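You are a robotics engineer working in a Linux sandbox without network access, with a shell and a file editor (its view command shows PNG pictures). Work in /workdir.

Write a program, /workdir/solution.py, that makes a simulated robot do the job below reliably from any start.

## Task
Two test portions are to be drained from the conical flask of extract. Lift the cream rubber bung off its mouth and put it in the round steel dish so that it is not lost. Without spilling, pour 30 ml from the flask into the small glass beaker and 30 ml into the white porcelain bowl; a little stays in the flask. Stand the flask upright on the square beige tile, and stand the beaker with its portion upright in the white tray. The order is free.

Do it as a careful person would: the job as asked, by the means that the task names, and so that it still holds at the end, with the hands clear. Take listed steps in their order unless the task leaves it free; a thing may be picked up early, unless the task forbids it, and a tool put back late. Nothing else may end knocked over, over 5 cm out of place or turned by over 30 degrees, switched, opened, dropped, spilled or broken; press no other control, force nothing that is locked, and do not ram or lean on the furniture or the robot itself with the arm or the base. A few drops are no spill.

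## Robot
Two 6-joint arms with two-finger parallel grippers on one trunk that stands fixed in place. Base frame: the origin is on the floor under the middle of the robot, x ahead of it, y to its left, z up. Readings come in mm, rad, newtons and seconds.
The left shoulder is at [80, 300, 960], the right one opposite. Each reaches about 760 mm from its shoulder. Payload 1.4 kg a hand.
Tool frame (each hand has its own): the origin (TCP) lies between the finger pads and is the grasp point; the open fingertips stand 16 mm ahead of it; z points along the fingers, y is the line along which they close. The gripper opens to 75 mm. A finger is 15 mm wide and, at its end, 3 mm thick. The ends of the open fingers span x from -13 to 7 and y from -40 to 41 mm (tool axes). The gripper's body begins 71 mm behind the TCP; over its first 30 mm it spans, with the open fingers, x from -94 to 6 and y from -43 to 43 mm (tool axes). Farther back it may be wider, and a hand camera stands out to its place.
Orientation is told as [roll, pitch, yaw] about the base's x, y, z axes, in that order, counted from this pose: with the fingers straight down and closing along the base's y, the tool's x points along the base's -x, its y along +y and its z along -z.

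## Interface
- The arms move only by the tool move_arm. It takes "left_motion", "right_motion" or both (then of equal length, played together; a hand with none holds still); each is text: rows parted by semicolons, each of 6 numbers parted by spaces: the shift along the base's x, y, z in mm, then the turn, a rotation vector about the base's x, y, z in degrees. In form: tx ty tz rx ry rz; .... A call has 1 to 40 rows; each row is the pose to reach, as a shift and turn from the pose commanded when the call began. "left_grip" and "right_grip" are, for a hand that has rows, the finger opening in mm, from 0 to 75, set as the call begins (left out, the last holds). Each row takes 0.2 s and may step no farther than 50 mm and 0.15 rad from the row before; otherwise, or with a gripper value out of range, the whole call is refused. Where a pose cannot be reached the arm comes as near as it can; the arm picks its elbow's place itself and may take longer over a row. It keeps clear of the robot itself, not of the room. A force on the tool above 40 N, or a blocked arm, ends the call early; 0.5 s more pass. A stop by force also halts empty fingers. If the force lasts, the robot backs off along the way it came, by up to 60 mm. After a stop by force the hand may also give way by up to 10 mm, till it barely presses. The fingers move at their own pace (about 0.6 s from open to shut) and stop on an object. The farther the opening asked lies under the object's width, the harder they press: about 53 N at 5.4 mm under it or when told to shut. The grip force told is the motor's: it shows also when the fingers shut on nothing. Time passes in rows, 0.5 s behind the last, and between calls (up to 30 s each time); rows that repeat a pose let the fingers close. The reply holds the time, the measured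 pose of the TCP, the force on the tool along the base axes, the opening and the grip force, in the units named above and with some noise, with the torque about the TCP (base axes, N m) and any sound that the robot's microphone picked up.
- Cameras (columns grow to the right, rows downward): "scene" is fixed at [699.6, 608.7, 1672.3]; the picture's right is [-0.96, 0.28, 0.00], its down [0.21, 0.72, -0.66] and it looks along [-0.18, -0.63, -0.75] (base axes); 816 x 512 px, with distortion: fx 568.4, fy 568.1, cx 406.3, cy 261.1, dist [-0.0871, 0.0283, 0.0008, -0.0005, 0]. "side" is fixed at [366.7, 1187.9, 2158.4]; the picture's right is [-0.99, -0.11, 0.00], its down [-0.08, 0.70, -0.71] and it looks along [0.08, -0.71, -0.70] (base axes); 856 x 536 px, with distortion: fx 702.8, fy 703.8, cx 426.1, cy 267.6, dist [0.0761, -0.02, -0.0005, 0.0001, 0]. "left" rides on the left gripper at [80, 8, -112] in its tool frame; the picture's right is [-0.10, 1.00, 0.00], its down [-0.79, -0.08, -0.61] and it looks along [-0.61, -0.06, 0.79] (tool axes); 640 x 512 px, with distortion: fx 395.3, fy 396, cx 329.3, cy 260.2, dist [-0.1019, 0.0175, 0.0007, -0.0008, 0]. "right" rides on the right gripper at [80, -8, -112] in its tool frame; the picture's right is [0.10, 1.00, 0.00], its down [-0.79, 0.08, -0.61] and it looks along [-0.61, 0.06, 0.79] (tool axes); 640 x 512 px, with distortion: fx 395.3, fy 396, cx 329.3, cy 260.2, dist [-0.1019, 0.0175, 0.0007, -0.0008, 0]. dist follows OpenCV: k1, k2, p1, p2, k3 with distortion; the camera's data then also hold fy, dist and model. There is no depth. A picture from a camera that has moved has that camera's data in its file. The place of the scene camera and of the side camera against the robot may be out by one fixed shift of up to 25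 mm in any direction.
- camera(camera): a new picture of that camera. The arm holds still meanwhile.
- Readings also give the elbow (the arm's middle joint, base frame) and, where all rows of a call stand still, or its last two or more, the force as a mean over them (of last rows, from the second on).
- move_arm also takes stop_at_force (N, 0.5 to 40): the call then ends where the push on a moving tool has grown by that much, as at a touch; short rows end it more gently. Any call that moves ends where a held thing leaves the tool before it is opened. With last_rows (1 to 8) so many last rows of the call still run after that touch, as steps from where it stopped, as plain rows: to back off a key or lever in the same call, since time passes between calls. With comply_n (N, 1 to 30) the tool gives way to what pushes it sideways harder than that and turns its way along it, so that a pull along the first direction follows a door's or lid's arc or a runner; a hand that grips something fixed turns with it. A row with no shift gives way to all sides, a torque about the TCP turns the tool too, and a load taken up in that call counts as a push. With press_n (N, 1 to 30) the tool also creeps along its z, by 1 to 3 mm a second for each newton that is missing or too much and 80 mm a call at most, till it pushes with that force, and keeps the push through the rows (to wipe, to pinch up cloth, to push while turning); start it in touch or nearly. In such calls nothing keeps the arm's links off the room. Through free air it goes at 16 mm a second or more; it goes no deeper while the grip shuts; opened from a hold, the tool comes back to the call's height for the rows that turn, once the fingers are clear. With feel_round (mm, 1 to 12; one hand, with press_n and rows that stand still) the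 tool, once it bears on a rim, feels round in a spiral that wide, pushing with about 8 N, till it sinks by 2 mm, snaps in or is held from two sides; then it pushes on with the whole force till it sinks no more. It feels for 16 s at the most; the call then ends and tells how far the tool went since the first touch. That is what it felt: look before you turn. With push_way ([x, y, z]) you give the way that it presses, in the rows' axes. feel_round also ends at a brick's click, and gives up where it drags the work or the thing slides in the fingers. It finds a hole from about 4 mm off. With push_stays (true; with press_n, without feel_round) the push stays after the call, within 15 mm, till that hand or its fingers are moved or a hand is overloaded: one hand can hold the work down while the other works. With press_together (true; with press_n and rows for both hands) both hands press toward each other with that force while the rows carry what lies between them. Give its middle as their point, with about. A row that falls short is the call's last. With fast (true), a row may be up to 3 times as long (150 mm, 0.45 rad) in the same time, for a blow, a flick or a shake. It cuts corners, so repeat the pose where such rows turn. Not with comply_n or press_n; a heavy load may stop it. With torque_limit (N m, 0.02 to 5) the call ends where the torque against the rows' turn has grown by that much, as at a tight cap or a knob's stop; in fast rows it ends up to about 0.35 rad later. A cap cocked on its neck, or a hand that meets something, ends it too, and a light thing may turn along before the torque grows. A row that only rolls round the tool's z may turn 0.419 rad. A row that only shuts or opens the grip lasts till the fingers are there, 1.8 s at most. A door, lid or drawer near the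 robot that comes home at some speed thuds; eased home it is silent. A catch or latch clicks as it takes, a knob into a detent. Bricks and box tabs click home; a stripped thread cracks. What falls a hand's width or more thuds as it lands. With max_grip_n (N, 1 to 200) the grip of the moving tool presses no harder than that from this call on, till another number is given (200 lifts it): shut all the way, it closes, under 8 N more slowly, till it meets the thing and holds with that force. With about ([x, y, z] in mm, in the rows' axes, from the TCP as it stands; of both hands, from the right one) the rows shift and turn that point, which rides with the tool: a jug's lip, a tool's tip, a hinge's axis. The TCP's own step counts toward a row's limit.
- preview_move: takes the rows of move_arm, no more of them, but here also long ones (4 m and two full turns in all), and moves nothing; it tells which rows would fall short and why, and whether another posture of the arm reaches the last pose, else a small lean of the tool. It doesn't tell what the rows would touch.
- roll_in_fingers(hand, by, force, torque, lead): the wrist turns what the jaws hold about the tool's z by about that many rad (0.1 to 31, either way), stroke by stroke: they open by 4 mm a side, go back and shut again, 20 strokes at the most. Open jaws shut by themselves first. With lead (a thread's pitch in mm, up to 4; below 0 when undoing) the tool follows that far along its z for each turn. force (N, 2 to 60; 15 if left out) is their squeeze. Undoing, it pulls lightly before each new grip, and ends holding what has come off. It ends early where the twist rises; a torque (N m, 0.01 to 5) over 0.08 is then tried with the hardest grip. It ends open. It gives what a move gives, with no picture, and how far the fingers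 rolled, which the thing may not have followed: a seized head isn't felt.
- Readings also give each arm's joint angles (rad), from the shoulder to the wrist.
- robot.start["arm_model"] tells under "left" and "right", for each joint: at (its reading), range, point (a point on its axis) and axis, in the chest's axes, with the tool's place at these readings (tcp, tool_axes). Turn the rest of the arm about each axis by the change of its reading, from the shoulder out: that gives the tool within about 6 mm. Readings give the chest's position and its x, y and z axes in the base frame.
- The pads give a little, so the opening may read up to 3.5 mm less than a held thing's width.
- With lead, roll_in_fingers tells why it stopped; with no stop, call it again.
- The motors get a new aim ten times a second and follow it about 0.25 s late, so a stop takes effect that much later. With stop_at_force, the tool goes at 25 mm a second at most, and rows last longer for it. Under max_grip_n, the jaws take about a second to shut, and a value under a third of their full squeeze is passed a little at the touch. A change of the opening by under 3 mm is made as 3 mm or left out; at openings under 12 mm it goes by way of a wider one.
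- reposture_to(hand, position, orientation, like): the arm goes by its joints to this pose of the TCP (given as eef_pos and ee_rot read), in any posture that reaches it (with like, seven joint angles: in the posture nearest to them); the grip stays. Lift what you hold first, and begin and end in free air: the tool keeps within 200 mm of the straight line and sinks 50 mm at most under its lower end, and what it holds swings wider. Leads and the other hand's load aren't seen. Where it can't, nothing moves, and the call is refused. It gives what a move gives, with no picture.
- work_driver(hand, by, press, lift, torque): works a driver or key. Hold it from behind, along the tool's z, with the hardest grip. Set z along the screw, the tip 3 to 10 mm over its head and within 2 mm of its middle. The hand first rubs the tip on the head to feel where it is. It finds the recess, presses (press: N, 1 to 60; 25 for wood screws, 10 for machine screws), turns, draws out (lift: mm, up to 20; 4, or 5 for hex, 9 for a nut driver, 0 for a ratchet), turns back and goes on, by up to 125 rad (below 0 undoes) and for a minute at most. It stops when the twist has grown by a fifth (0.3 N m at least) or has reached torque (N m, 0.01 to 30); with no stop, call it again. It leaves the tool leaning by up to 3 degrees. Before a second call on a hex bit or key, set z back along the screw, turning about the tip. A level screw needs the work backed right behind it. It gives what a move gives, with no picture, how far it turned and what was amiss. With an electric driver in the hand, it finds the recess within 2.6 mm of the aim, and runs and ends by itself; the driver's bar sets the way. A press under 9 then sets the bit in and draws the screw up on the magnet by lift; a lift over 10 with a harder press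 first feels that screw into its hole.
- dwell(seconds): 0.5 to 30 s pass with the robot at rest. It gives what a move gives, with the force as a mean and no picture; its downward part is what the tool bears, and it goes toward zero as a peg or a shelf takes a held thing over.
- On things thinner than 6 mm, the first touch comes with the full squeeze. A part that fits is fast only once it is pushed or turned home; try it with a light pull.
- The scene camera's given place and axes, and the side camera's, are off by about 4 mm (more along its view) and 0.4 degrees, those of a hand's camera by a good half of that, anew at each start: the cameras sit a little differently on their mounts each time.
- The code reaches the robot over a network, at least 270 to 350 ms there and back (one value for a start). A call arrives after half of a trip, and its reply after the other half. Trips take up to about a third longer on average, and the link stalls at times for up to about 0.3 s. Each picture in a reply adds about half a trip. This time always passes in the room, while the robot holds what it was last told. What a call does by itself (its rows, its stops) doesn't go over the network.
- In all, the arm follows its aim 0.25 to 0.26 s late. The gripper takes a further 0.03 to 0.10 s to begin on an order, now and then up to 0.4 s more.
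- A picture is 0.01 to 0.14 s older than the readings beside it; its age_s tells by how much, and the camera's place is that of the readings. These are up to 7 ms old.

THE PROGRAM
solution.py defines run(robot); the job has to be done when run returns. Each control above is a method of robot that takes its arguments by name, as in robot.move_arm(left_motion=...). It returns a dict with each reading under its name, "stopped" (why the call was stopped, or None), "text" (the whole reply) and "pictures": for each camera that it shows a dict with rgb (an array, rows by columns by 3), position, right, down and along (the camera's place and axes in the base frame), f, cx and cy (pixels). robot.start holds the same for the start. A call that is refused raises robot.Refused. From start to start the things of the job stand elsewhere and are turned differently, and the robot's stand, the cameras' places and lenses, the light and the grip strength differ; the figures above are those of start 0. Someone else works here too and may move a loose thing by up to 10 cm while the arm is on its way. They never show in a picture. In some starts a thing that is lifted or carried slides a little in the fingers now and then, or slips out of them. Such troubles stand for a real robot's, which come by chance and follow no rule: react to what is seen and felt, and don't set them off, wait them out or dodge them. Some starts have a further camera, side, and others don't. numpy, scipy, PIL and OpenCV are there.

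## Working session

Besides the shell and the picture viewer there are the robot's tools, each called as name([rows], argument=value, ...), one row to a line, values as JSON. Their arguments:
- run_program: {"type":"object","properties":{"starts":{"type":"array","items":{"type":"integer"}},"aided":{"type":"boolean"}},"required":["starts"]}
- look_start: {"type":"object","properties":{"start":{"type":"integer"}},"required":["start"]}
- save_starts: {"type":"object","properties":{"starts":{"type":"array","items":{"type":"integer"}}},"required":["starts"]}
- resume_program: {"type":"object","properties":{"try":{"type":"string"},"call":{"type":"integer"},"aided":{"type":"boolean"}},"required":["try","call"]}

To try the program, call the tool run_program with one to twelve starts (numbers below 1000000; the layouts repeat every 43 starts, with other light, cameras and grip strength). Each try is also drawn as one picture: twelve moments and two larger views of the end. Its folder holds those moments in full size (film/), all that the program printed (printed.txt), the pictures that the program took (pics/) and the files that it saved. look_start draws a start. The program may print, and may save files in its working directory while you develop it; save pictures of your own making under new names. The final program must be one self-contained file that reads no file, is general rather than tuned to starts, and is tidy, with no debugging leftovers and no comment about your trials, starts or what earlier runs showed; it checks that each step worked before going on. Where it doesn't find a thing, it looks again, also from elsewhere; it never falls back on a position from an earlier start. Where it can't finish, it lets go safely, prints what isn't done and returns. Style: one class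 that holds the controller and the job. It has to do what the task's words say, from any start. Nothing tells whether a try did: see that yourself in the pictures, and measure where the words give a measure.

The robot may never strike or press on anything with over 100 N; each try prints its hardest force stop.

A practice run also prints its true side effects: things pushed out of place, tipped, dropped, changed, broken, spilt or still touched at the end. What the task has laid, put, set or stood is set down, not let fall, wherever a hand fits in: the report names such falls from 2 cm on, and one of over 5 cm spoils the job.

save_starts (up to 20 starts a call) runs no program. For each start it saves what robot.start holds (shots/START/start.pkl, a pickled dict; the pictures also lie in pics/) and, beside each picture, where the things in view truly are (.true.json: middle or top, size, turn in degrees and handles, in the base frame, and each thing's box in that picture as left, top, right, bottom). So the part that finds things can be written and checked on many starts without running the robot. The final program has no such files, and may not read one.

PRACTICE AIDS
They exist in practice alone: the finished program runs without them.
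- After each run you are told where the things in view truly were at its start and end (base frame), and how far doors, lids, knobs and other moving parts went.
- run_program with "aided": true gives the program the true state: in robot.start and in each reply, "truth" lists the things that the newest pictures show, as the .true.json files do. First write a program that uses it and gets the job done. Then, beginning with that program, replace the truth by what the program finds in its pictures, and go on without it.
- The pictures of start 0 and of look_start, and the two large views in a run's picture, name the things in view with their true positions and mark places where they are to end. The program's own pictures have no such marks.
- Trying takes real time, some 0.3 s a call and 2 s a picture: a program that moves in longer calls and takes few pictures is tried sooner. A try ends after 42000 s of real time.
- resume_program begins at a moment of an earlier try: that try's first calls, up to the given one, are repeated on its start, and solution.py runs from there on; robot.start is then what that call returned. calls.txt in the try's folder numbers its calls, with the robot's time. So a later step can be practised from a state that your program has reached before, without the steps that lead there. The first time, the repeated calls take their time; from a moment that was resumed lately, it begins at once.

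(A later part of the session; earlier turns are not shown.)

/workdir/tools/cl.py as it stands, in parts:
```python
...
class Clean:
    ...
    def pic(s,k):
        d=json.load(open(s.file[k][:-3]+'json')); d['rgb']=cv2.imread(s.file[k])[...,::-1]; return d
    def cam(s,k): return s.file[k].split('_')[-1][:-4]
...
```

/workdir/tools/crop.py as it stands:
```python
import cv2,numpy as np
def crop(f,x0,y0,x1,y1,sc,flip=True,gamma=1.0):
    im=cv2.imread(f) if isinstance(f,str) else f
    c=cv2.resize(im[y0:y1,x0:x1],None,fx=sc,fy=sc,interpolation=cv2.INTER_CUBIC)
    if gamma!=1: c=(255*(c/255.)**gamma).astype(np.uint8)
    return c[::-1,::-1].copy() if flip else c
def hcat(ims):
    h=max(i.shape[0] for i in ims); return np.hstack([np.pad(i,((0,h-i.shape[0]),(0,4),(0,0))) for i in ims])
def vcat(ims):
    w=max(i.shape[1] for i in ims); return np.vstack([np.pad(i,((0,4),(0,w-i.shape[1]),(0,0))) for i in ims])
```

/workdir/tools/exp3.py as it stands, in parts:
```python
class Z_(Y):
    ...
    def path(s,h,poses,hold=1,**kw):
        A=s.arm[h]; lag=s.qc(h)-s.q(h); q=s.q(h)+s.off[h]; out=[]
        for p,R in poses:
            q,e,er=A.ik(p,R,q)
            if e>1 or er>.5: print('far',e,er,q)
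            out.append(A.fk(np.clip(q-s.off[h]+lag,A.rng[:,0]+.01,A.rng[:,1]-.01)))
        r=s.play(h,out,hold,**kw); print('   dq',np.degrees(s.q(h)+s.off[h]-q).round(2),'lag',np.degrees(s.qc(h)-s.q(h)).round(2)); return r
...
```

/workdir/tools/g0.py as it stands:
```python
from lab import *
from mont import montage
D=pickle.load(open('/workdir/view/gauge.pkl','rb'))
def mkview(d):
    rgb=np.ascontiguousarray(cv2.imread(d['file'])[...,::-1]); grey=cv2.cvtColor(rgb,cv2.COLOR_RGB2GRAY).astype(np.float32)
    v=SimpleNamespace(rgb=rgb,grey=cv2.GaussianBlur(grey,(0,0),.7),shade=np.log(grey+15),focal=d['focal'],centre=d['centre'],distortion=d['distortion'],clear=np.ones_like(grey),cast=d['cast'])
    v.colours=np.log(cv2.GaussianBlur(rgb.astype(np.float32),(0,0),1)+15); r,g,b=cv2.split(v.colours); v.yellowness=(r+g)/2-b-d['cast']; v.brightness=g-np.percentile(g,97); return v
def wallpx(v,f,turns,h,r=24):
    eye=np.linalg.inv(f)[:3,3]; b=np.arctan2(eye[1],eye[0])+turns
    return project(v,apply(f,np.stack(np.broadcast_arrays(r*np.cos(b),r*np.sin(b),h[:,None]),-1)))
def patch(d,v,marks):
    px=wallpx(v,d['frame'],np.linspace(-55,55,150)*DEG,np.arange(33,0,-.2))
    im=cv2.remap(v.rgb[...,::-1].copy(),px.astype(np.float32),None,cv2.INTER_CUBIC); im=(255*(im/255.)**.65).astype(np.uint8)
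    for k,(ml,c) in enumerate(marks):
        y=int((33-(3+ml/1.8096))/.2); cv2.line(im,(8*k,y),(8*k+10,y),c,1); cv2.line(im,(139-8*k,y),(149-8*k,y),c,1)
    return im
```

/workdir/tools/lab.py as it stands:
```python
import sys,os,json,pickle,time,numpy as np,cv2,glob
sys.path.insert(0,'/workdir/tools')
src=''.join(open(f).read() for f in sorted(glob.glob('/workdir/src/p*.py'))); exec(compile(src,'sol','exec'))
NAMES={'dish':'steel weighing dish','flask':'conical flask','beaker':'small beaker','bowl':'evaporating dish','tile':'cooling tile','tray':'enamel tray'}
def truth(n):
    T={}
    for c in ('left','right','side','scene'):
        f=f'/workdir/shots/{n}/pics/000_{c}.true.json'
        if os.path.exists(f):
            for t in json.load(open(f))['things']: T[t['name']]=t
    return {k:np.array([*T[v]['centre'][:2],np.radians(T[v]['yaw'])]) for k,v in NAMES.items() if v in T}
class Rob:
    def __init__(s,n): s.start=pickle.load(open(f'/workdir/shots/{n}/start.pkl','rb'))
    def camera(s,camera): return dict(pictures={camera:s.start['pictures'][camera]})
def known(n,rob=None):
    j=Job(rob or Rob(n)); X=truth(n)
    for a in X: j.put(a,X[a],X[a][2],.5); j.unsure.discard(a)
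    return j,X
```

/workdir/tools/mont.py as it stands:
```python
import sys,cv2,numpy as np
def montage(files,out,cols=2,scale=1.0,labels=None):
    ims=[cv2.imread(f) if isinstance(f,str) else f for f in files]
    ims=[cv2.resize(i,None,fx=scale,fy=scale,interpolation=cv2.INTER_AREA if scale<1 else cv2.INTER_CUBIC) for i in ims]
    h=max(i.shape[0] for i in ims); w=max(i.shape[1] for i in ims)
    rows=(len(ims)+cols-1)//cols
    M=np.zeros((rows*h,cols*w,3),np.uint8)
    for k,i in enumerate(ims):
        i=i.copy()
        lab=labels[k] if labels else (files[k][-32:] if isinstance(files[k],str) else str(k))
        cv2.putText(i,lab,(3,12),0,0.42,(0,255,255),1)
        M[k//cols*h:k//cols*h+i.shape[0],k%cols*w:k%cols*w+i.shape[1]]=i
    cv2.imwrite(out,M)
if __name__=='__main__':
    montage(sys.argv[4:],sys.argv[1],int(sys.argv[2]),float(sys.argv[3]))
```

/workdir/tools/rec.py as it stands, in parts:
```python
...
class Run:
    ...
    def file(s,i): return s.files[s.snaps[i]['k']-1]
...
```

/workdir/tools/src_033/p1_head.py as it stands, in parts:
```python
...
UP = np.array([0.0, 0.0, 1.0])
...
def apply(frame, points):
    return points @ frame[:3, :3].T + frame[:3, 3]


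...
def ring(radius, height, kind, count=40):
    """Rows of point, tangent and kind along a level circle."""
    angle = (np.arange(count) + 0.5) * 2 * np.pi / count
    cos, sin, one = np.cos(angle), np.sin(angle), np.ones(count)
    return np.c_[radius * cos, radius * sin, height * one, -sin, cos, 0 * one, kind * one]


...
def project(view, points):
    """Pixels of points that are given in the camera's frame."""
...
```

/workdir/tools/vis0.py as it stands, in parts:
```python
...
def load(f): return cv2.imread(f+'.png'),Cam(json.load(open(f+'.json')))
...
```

View /workdir/view/a.png

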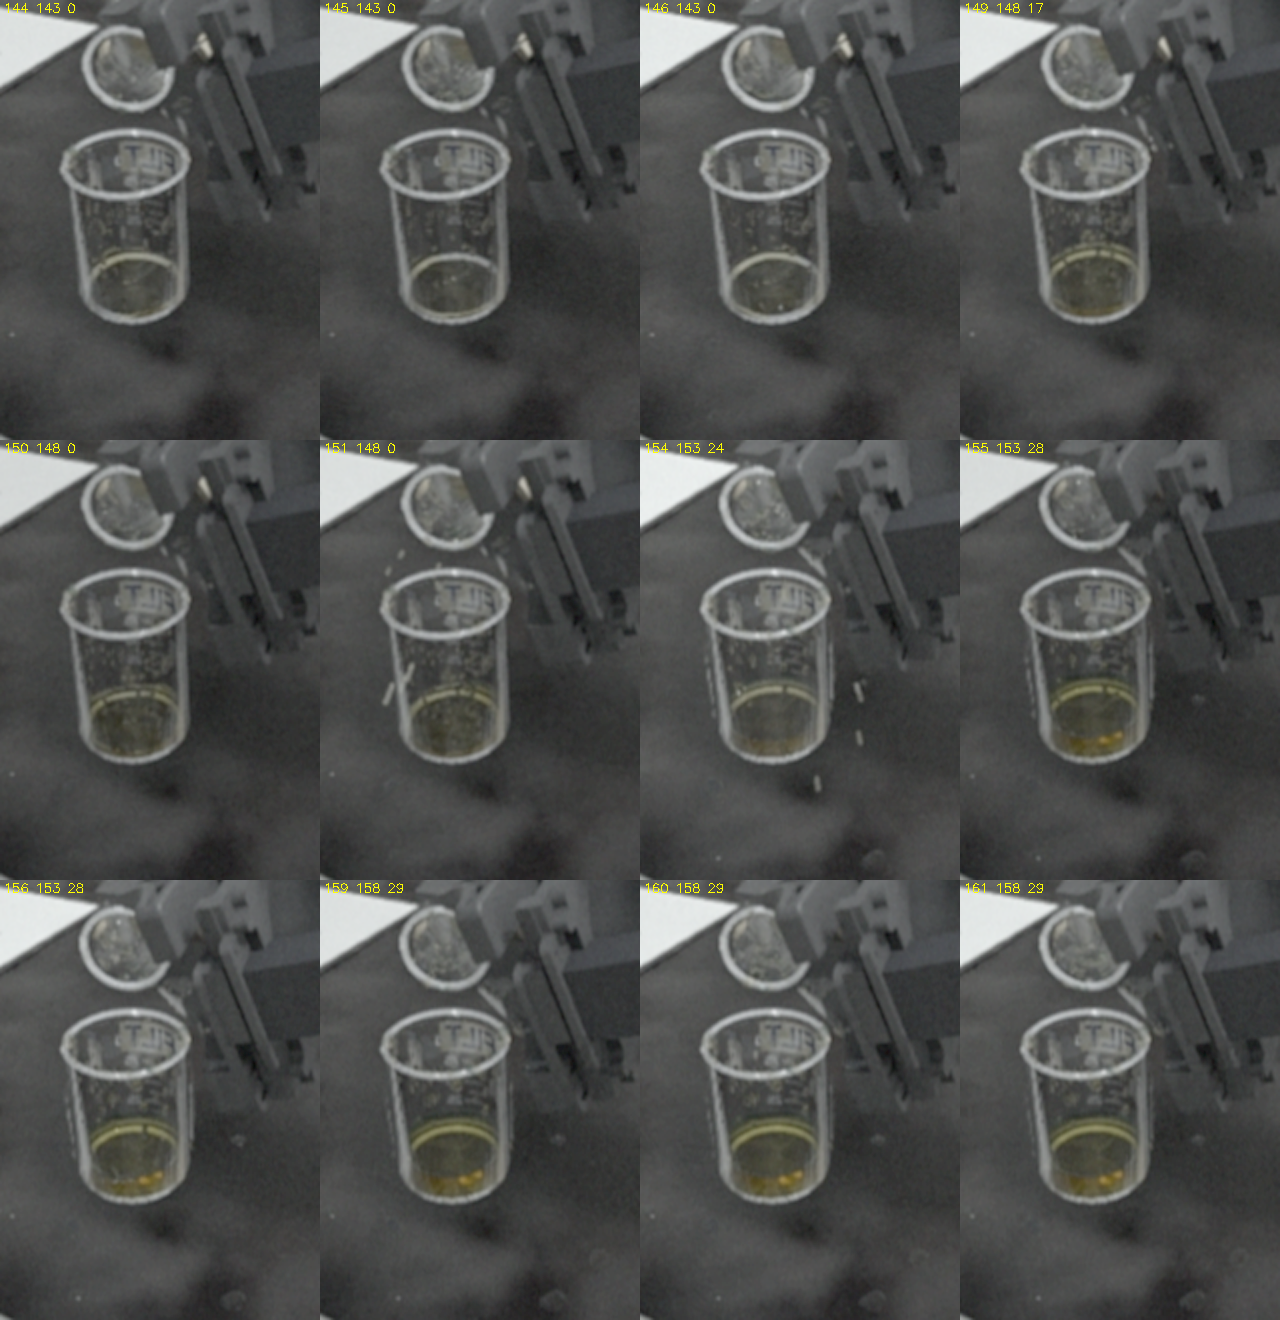

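```bash
cd /workdir/tools; export OMP_NUM_THREADS=1 OPENBLAS_NUM_THREADS=1; ls; cat > h25.py <<'E'
from g0 import *
from cl import Clean
ves=sys.argv[1]; ims=[];labs=[]
for run in sys.argv[2:]:
    D=pickle.load(open('/workdir/view/gauge%s.pkl'%run,'rb'))
    for w in sorted({d['name'] for d in D}):
        L=[d for d in D if d['name']==w and d['ves']==ves]; c=Clean(run,int(w[9:])); k0=int(L[0]['tag'].split()[0]); p0=np.array(c.pic(k0)['position'])
        ks=[k for k in c.file if k0-30<k<k0 and c.cam(k)=='left' and np.linalg.norm(np.array(json.load(open(c.file[k][:-3]+'json'))['position'])-p0)<1]
        f=lambda p:cv2.GaussianBlur(np.log(cv2.imread(p).astype(np.float32).mean(2)+15),(0,0),1)
        d=np.mean([f(x['file']) for x in L[-3:]],0)-f(c.file[min(ks)]); d-=cv2.medianBlur(np.clip(d*300+128,0,255).astype(np.uint8),41).astype(np.float32)/300-128/300
        im=np.clip(128+d*900,0,255).astype(np.uint8)[0:250,130:550][::-1,::-1]
        ims.append(cv2.cvtColor(im,cv2.COLOR_GRAY2BGR)); labs.append(w)
montage(ims,'/workdir/view/a.png',3,1,labs)
E
python h25.py beaker 033; cp ../view/a.png ../view/b.png; python h25.py beaker 031
```

```text
c1.py
c10.py
c11.py
c2.py
c3.py
c4.py
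c5.py
c6.py
c9.py
cal1.py
cal2.py
cal3.py
cal_finger.py
cl.py
crop.py
dev.py
dog.py
e1.py
e_cal.py
e_grasp.py
ed.py
exp2.py
exp3.py
exp_base.py
fin.sh
fit0.py
g0.py
g1.py
g2.py
g3.py
g4.py
g5.py
g6.py
g7.py
g8.py
g9.py
h1.py
h10.py
h11.py
h12.py
h13.py
h14.py
h15.py
h16.py
h17.py
h18.py
h2.py
h20.py
h21.py
h22.py
h23.py
h24.py
h3.py
h4.py
h5.py
h6.py
h7.py
h8.py
h9.py
k1.py
kin.py
lab.py
lay.py
lg.sh
list.py
m1.py
m10.py
m2.py
m3.py
m9.py
mk.sh
mock.py
mock0.py
mockrun.py
mont.py
q1.py
q10.py
q11.py
q12.py
q13.py
q14.py
q15.py
q2.py
q3.py
q4.py
q5.py
q6.py
q7.py
q8.py
q9.py
rec.py
replay.py
res.py
solution_031.py
solution_033.py
src_012
src_015
src_016b
src_017
src_019
src_021
src_027
src_029
src_031
src_033
sum.sh
t1.py
t2.py
t3.py
t4.py
t5.py
t_search.py
t_show.py
v1.py
v10.py
v11.py
v12.py
v13.py
v2.py
v3.py
v4.py
v5.py
v6.py
v7.py
v8.py
v9.py
vis0.py
x_cal.py
x_dump.py
x_e1.py
x_job.py
x_job019.py
x_meet.py
x_pour1.py
x_pour2.py
x_reach.py
```

View /workdir/view/b.png

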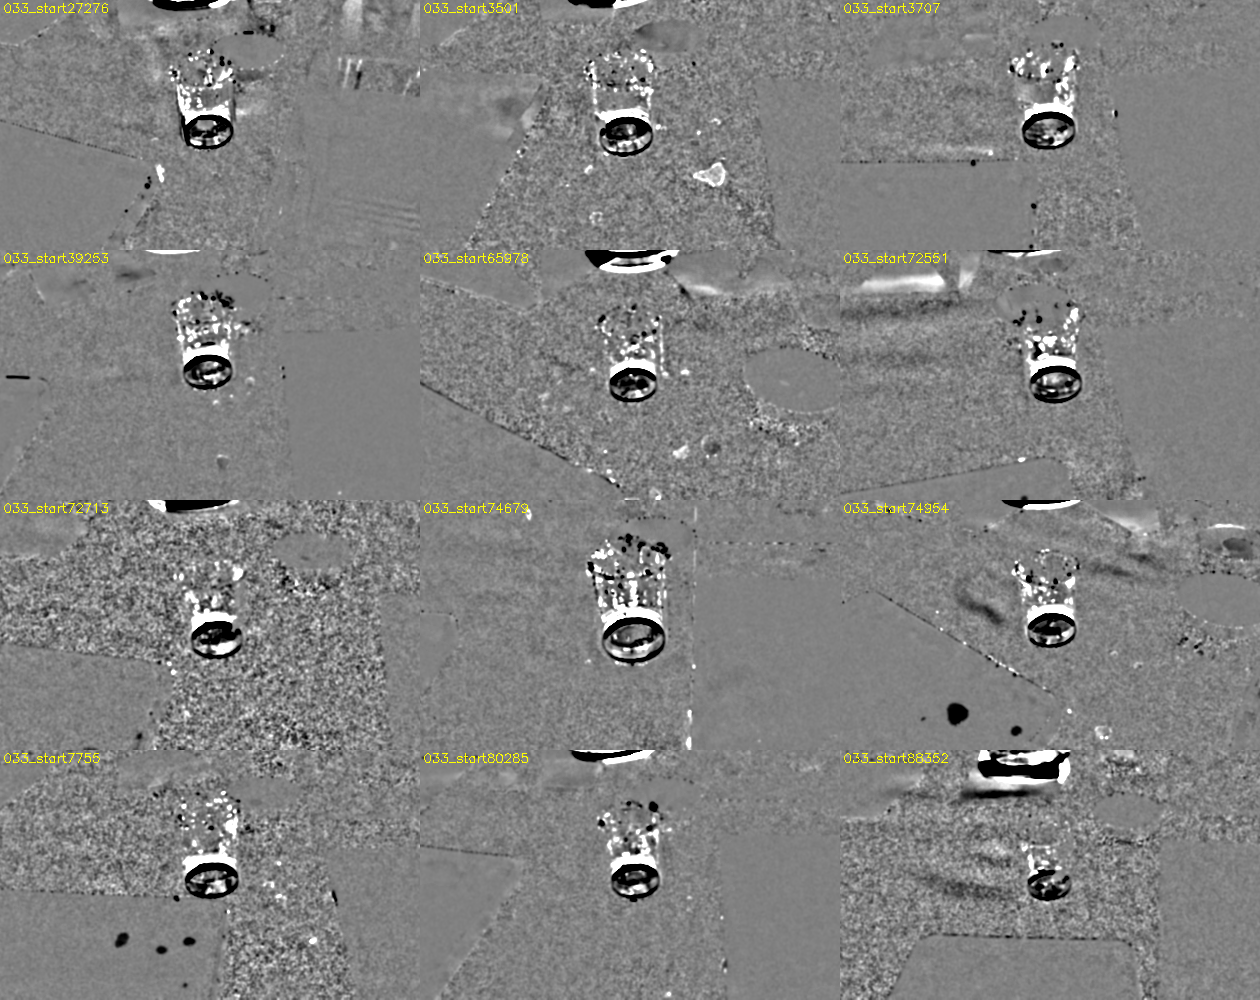

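View /workdir/view/a.png

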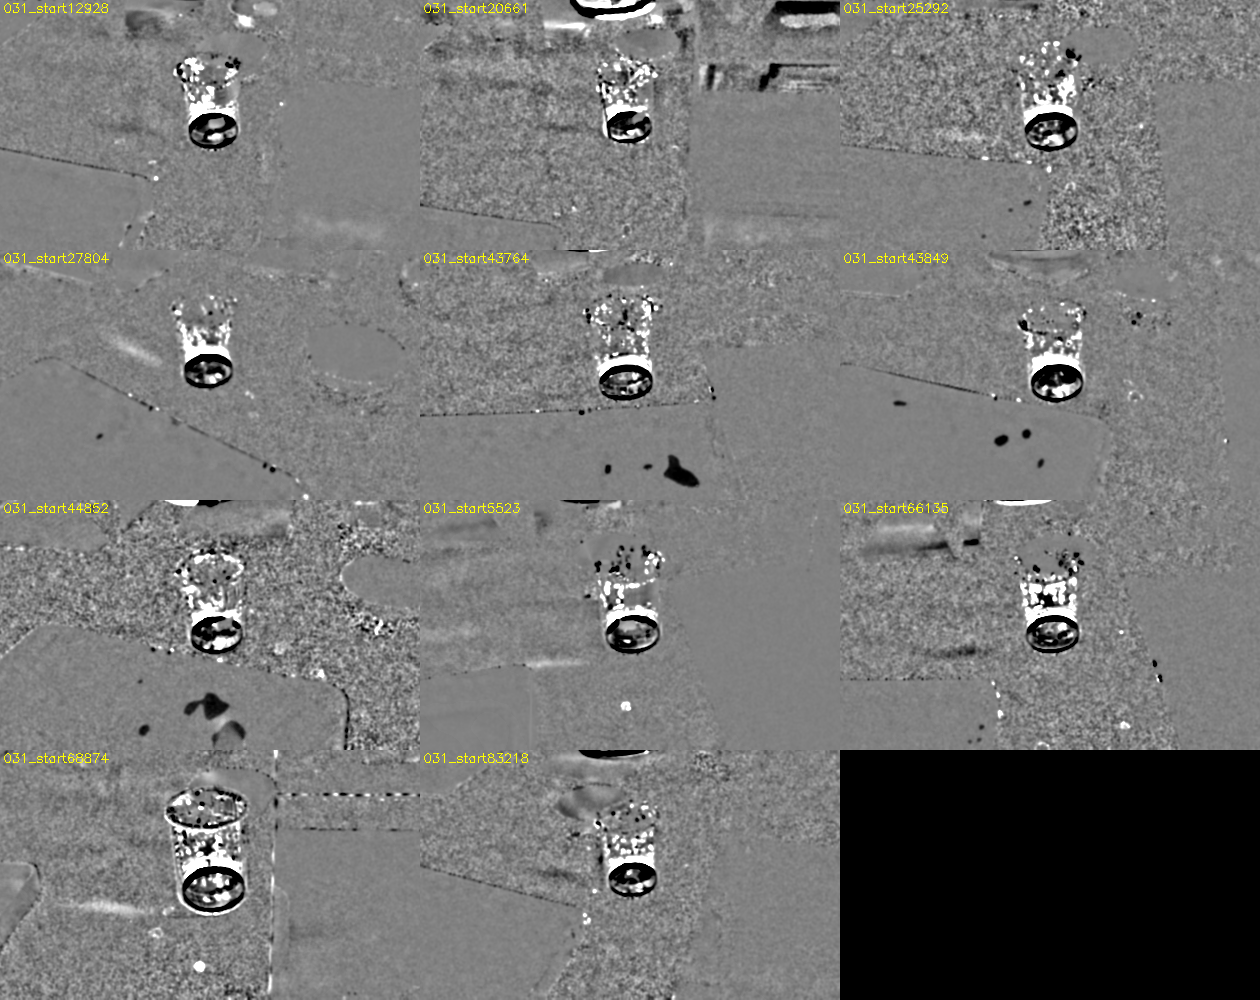

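```bash
cd /workdir/tools; export OMP_NUM_THREADS=1 OPENBLAS_NUM_THREADS=1; python h25.py bowl 033; cp ../view/a.png ../view/b.png; cat > h26.py <<'E'
from lab import *
from mont import montage
d=f'/workdir/runs/{sys.argv[1]}'; P=np.array([float(v) for v in sys.argv[2].split(',')]); R=int(sys.argv[3]); lo,hi=int(sys.argv[4]),int(sys.argv[5]); cams=sys.argv[6:]
ims=[];labs=[]
for f in sorted(glob.glob(d+f'/pics/*.png'),key=lambda f:int(os.path.basename(f).split('_')[0])):
    k=int(os.path.basename(f).split('_')[0])
    if not(lo<=k<=hi) or not any(c in f for c in cams): continue
    c=json.load(open(f[:-3]+'json')); v=P-c['position']; z=v@c['along']
    if z<=0: continue
    u,w=int(c['cx']+c['f']*(v@c['right'])/z),int(c['cy']+c['f']*(v@c['down'])/z); r=int(R*c['f']/z)
    im=cv2.imread(f)
    if not(0<u<im.shape[1] and -20<w<im.shape[0]): continue
    im=np.pad(im,((r+20,r),(r,r),(0,0)))[w+20:w+20+2*r,u:u+2*r]
    if 'left' in f or 'right' in f: im=im[::-1,::-1]
    im=cv2.resize(im,(320,320),interpolation=cv2.INTER_CUBIC); im=(255*(im/255.)**.55).astype(np.uint8)
    ims.append(im); labs.append(os.path.basename(f)[:-4])
print(len(ims)); montage(ims[:16],'/workdir/view/a.png',4,1,labs)
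E
python h26.py 033_start65978 680,69,800 130 262 400 left right side
```

```text
15
```

View /workdir/view/b.png

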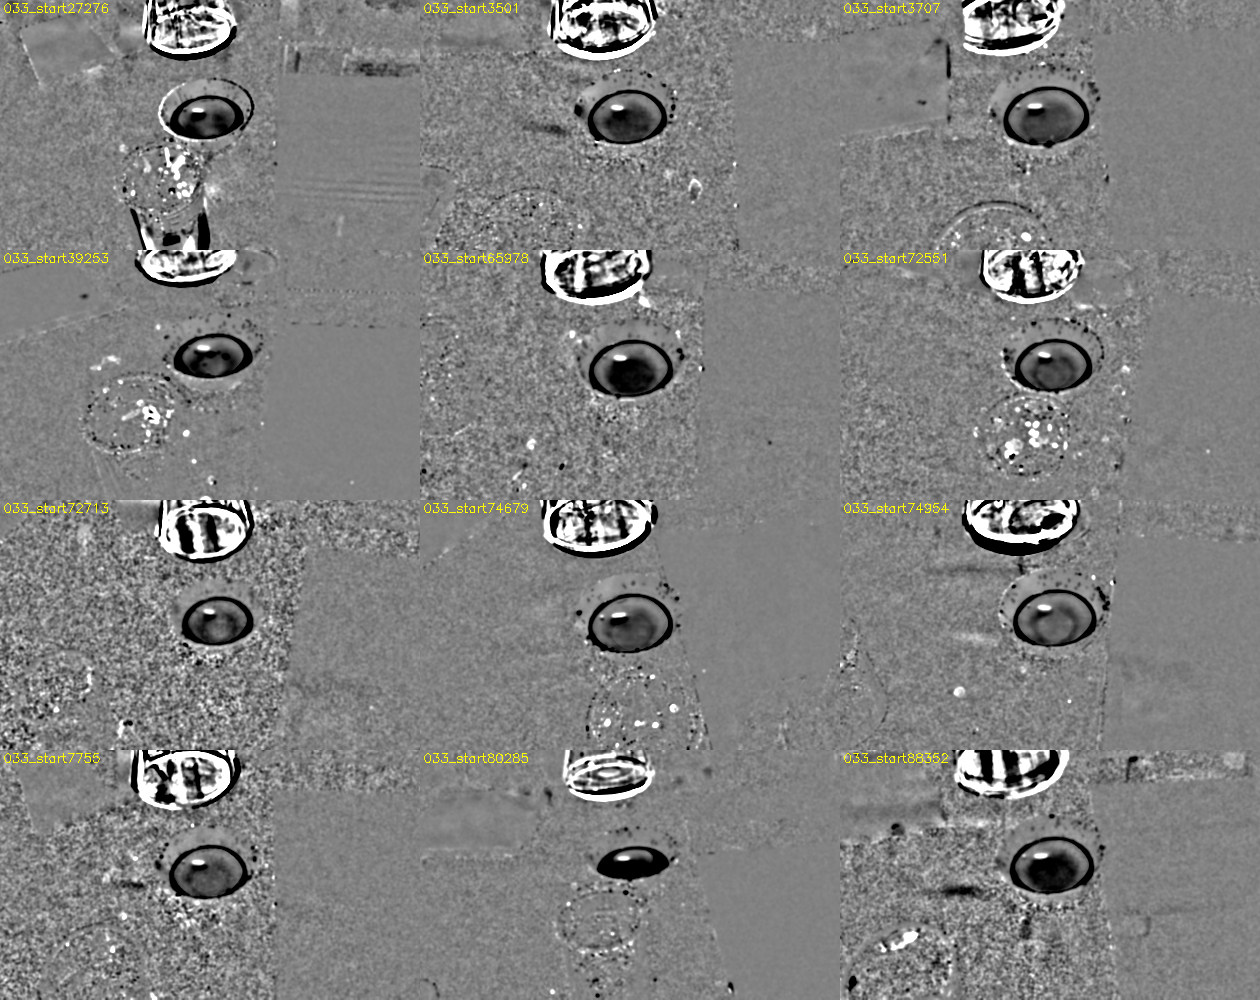

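View /workdir/view/a.png

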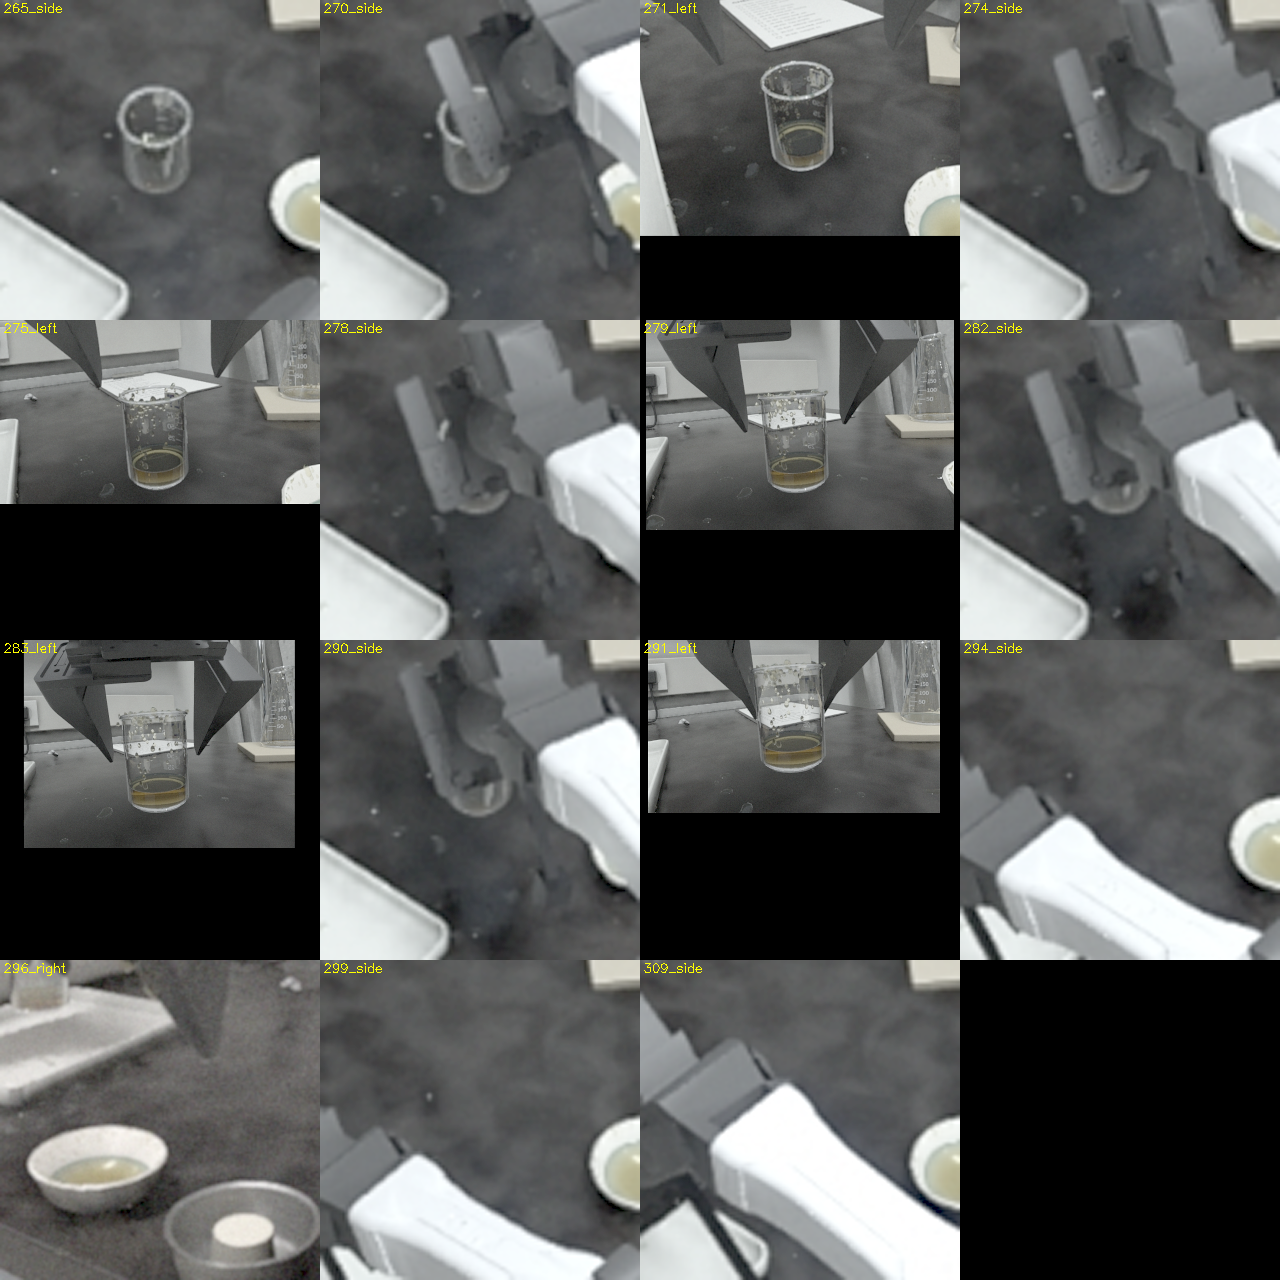

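```bash
cd /workdir; ls; ls runs | sed 's/_start.*//' | uniq -c | tr '\n' ' '; cd tools; python - <<'E'
from crop import *
d='/workdir/runs/033_start65978/pics/'
import glob,os
def last(run,i):
    F=sorted(glob.glob(f'/workdir/runs/{run}/pics/*_left.png'),key=lambda f:int(os.path.basename(f).split('_')[0])); return F[i]
rows=[]
for r in ('033_start65978','031_start44852','033_start88352'):
    rows.append(hcat([crop(last(r,-8),270,40,410,190,2.8,gamma=.6),crop(last(r,-7),250,20,430,240,1.9,gamma=.6),crop(last(r,-1),270,40,410,220,2.3,gamma=.9)]))
cv2.imwrite('/workdir/view/a.png',vcat(rows))
E
```

```text
__pycache__
pics
runs
shots
solution.py
src
start0
tools
view
      1 003       1 004       1 005       1 006       1 007       6 008       6 009       6 010       8 011      12 012       1 013       1 014      10 015      12 016      12 017       1 018      12 019       7 020      12 021       1 023       1 024       1 025       1 026      12 027       1 028      12 029      12 031      12 033 
```

View /workdir/view/a.png

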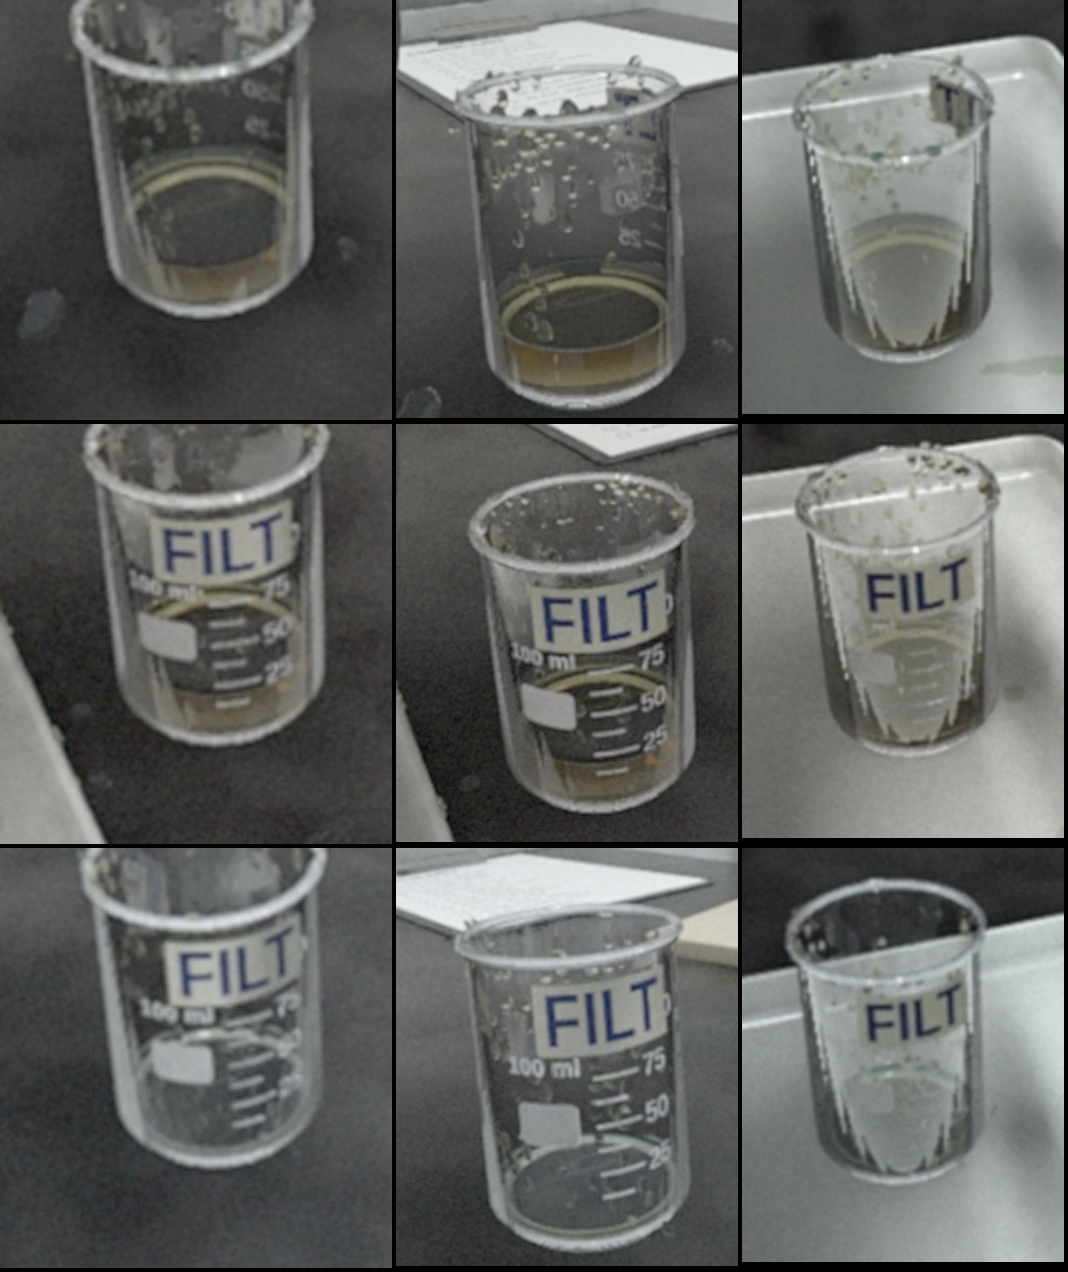

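```bash
cd /workdir/tools; export OMP_NUM_THREADS=1 OPENBLAS_NUM_THREADS=1; ls ../view/*.pkl; cat > h27.py <<'E'
from g0 import *
ves=sys.argv[1]; out=[]
for run in sys.argv[2:]:
    D=pickle.load(open('/workdir/view/gauge%s.pkl'%run,'rb'))
    for w in sorted({d['name'] for d in D}):
        L=[d for d in D if d['name']==w and d['ves']==ves and not d['rest']]
        for i in range(0,len(L),3):
            G=[cv2.GaussianBlur(cv2.imread(d['file']).astype(np.float32).mean(2),(0,0),.8) for d in L[i:i+3]]; M=np.median(G,0)
            for d,g in zip(L[i:i+3],G):
                e=(g-M)/np.sqrt(M+20); e-=cv2.blur(e,(31,31)); v=SimpleNamespace(**d); p=project(v,apply(d['frame'],UP*(45 if ves=='beaker' else 25)))
                m=np.ones_like(e); cv2.fillConvexPoly(m,cv2.convexHull(project(v,apply(d['frame'],np.vstack([ring(27 if ves=='beaker' else 36,h,0)[:,:3] for h in(0,24)]))).astype(np.int32)),0)
                out.append(((np.abs(e)*m>1.2)[:260,150:520].sum(),w,d,p,e))
out.sort(key=lambda x:-x[0]); print([x[0] for x in out[:40]],len(out))
ims=[];labs=[]
for s,w,d,p,e in out[:12]:
    im=cv2.imread(d['file']); im=(255*(im/255.)**.6); im[...,2]+=np.clip(np.abs(e)-.7,0,1.5)*120; im=np.clip(im,0,255).astype(np.uint8)
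    ims.append(cv2.resize(cv2.getRectSubPix(im,(160,200),(float(p[0]),float(p[1])-10)),None,fx=2,fy=2,interpolation=cv2.INTER_CUBIC)[::-1,::-1].copy()); labs.append(w+' '+d['tag'])
montage(ims,'/workdir/view/a.png',4,1,labs)
E
python h27.py beaker 029 031 033; cat x_pour2.py | head -70
```

```text
../view/bowl.pkl
../view/cal.pkl
../view/cal2.pkl
../view/falsea.pkl
../view/falseb.pkl
../view/gauge.pkl
../view/gauge027.pkl
../view/gauge029.pkl
../view/gauge031.pkl
../view/gauge033.pkl
../view/gb.pkl
../view/meet.pkl
[np.int64(2391), np.int64(2377), np.int64(671), np.int64(403), np.int64(383), np.int64(364), np.int64(362), np.int64(353), np.int64(343), np.int64(303), np.int64(291), np.int64(276), np.int64(266), np.int64(261), np.int64(261), np.int64(252), np.int64(252), np.int64(249), np.int64(242), np.int64(235), np.int64(232), np.int64(232), np.int64(230), np.int64(227), np.int64(226), np.int64(225), np.int64(222), np.int64(221), np.int64(218), np.int64(217), np.int64(212), np.int64(211), np.int64(202), np.int64(200), np.int64(200), np.int64(198), np.int64(197), np.int64(195), np.int64(194), np.int64(188)] 486
VAR={18:(60,105,12,'bowl',0),1:(60,80,200,'bowl',0),3:(75,80,20,'beaker',0),27:(35,105,200,'bowl',0),20:(50,105,200,'beaker',0),0:(60,105,200,'beaker',1),15:(60,92,25,'bowl',0),29:(45,120,15,'beaker',0)}
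def script(j):
    global POUR_SIDES
    n=layout(j.robot); side,z,force,v,fast=VAR[n]; POUR_SIDES=(side,); GRASPS['flask'].force=force
    GRASPS['flask'].holds=tuple((z,5 if z>90 else 2,d) for d in (18,26,34,42))
    j.log('layout',n); j.survey(); j.look()
    assert j.pick('right','bung') and j.stow_bung('right'); j.look('right')
    assert j.pick('right','flask',lambda g:j.plan_pour('right',v,g) is not None)
    p=j.plan_pour('right',v,j.in_hand('flask')); j.log('plan',v,p)
    assert j.travel('right',j.pour_pose(v,p,0)); j.watch(v,p)
    j.tag='empty '+v; j.look(*HANDS)
    assert j.tip('right',v,p,0,68*DEG,18); j.look(*HANDS)
    last=80*DEG; assert j.tip('right',v,p,68*DEG,last,10); j.look(*HANDS)
    for t in np.array([97,97,97] if fast else [87,89,90.5,92,93,94,95,95])*DEG:
        j.follow('right',j.solve_all('right',[j.pour_pose(v,p,x) for x in np.linspace(last,t,max(3,int((t-last)/DEG/3)))[1:]]),rest=0); last=t; j.tag='pour %s %.1f'%(v,t/DEG)
        for cam in HANDS: j.take_view(cam)
        j.log(j.tag,j.errors(),(gap(j.pour_pose(v,p,t),j.tool('right'))[:3]).round(1))
    j.tip('right',v,p,last,70*DEG,18); j.tag='back '+v
    for cam in HANDS: j.take_view(cam)
    j.tip('right',v,p,70*DEG,0,24); j.tag='up '+v; j.look(*HANDS); j.travel('left',j.rest_pose('left')); j.tag=''
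    assert j.stand('right','flask','tile',lambda:j.spots_on('tile','flask'))
    j.tag='rest'
    j.inspect('right',j.spot('flask')+UP*15); j.inspect('right',j.spot(v)); j.travel('right',j.rest_pose('right'))
    for el in (55,35) if v=='bowl' else (12,30):
        any(j.travel('left',j.vantage('left',j.spot(v)+UP*15,d,el*DEG)) for d in (240,300,360)); j.look('left')
```

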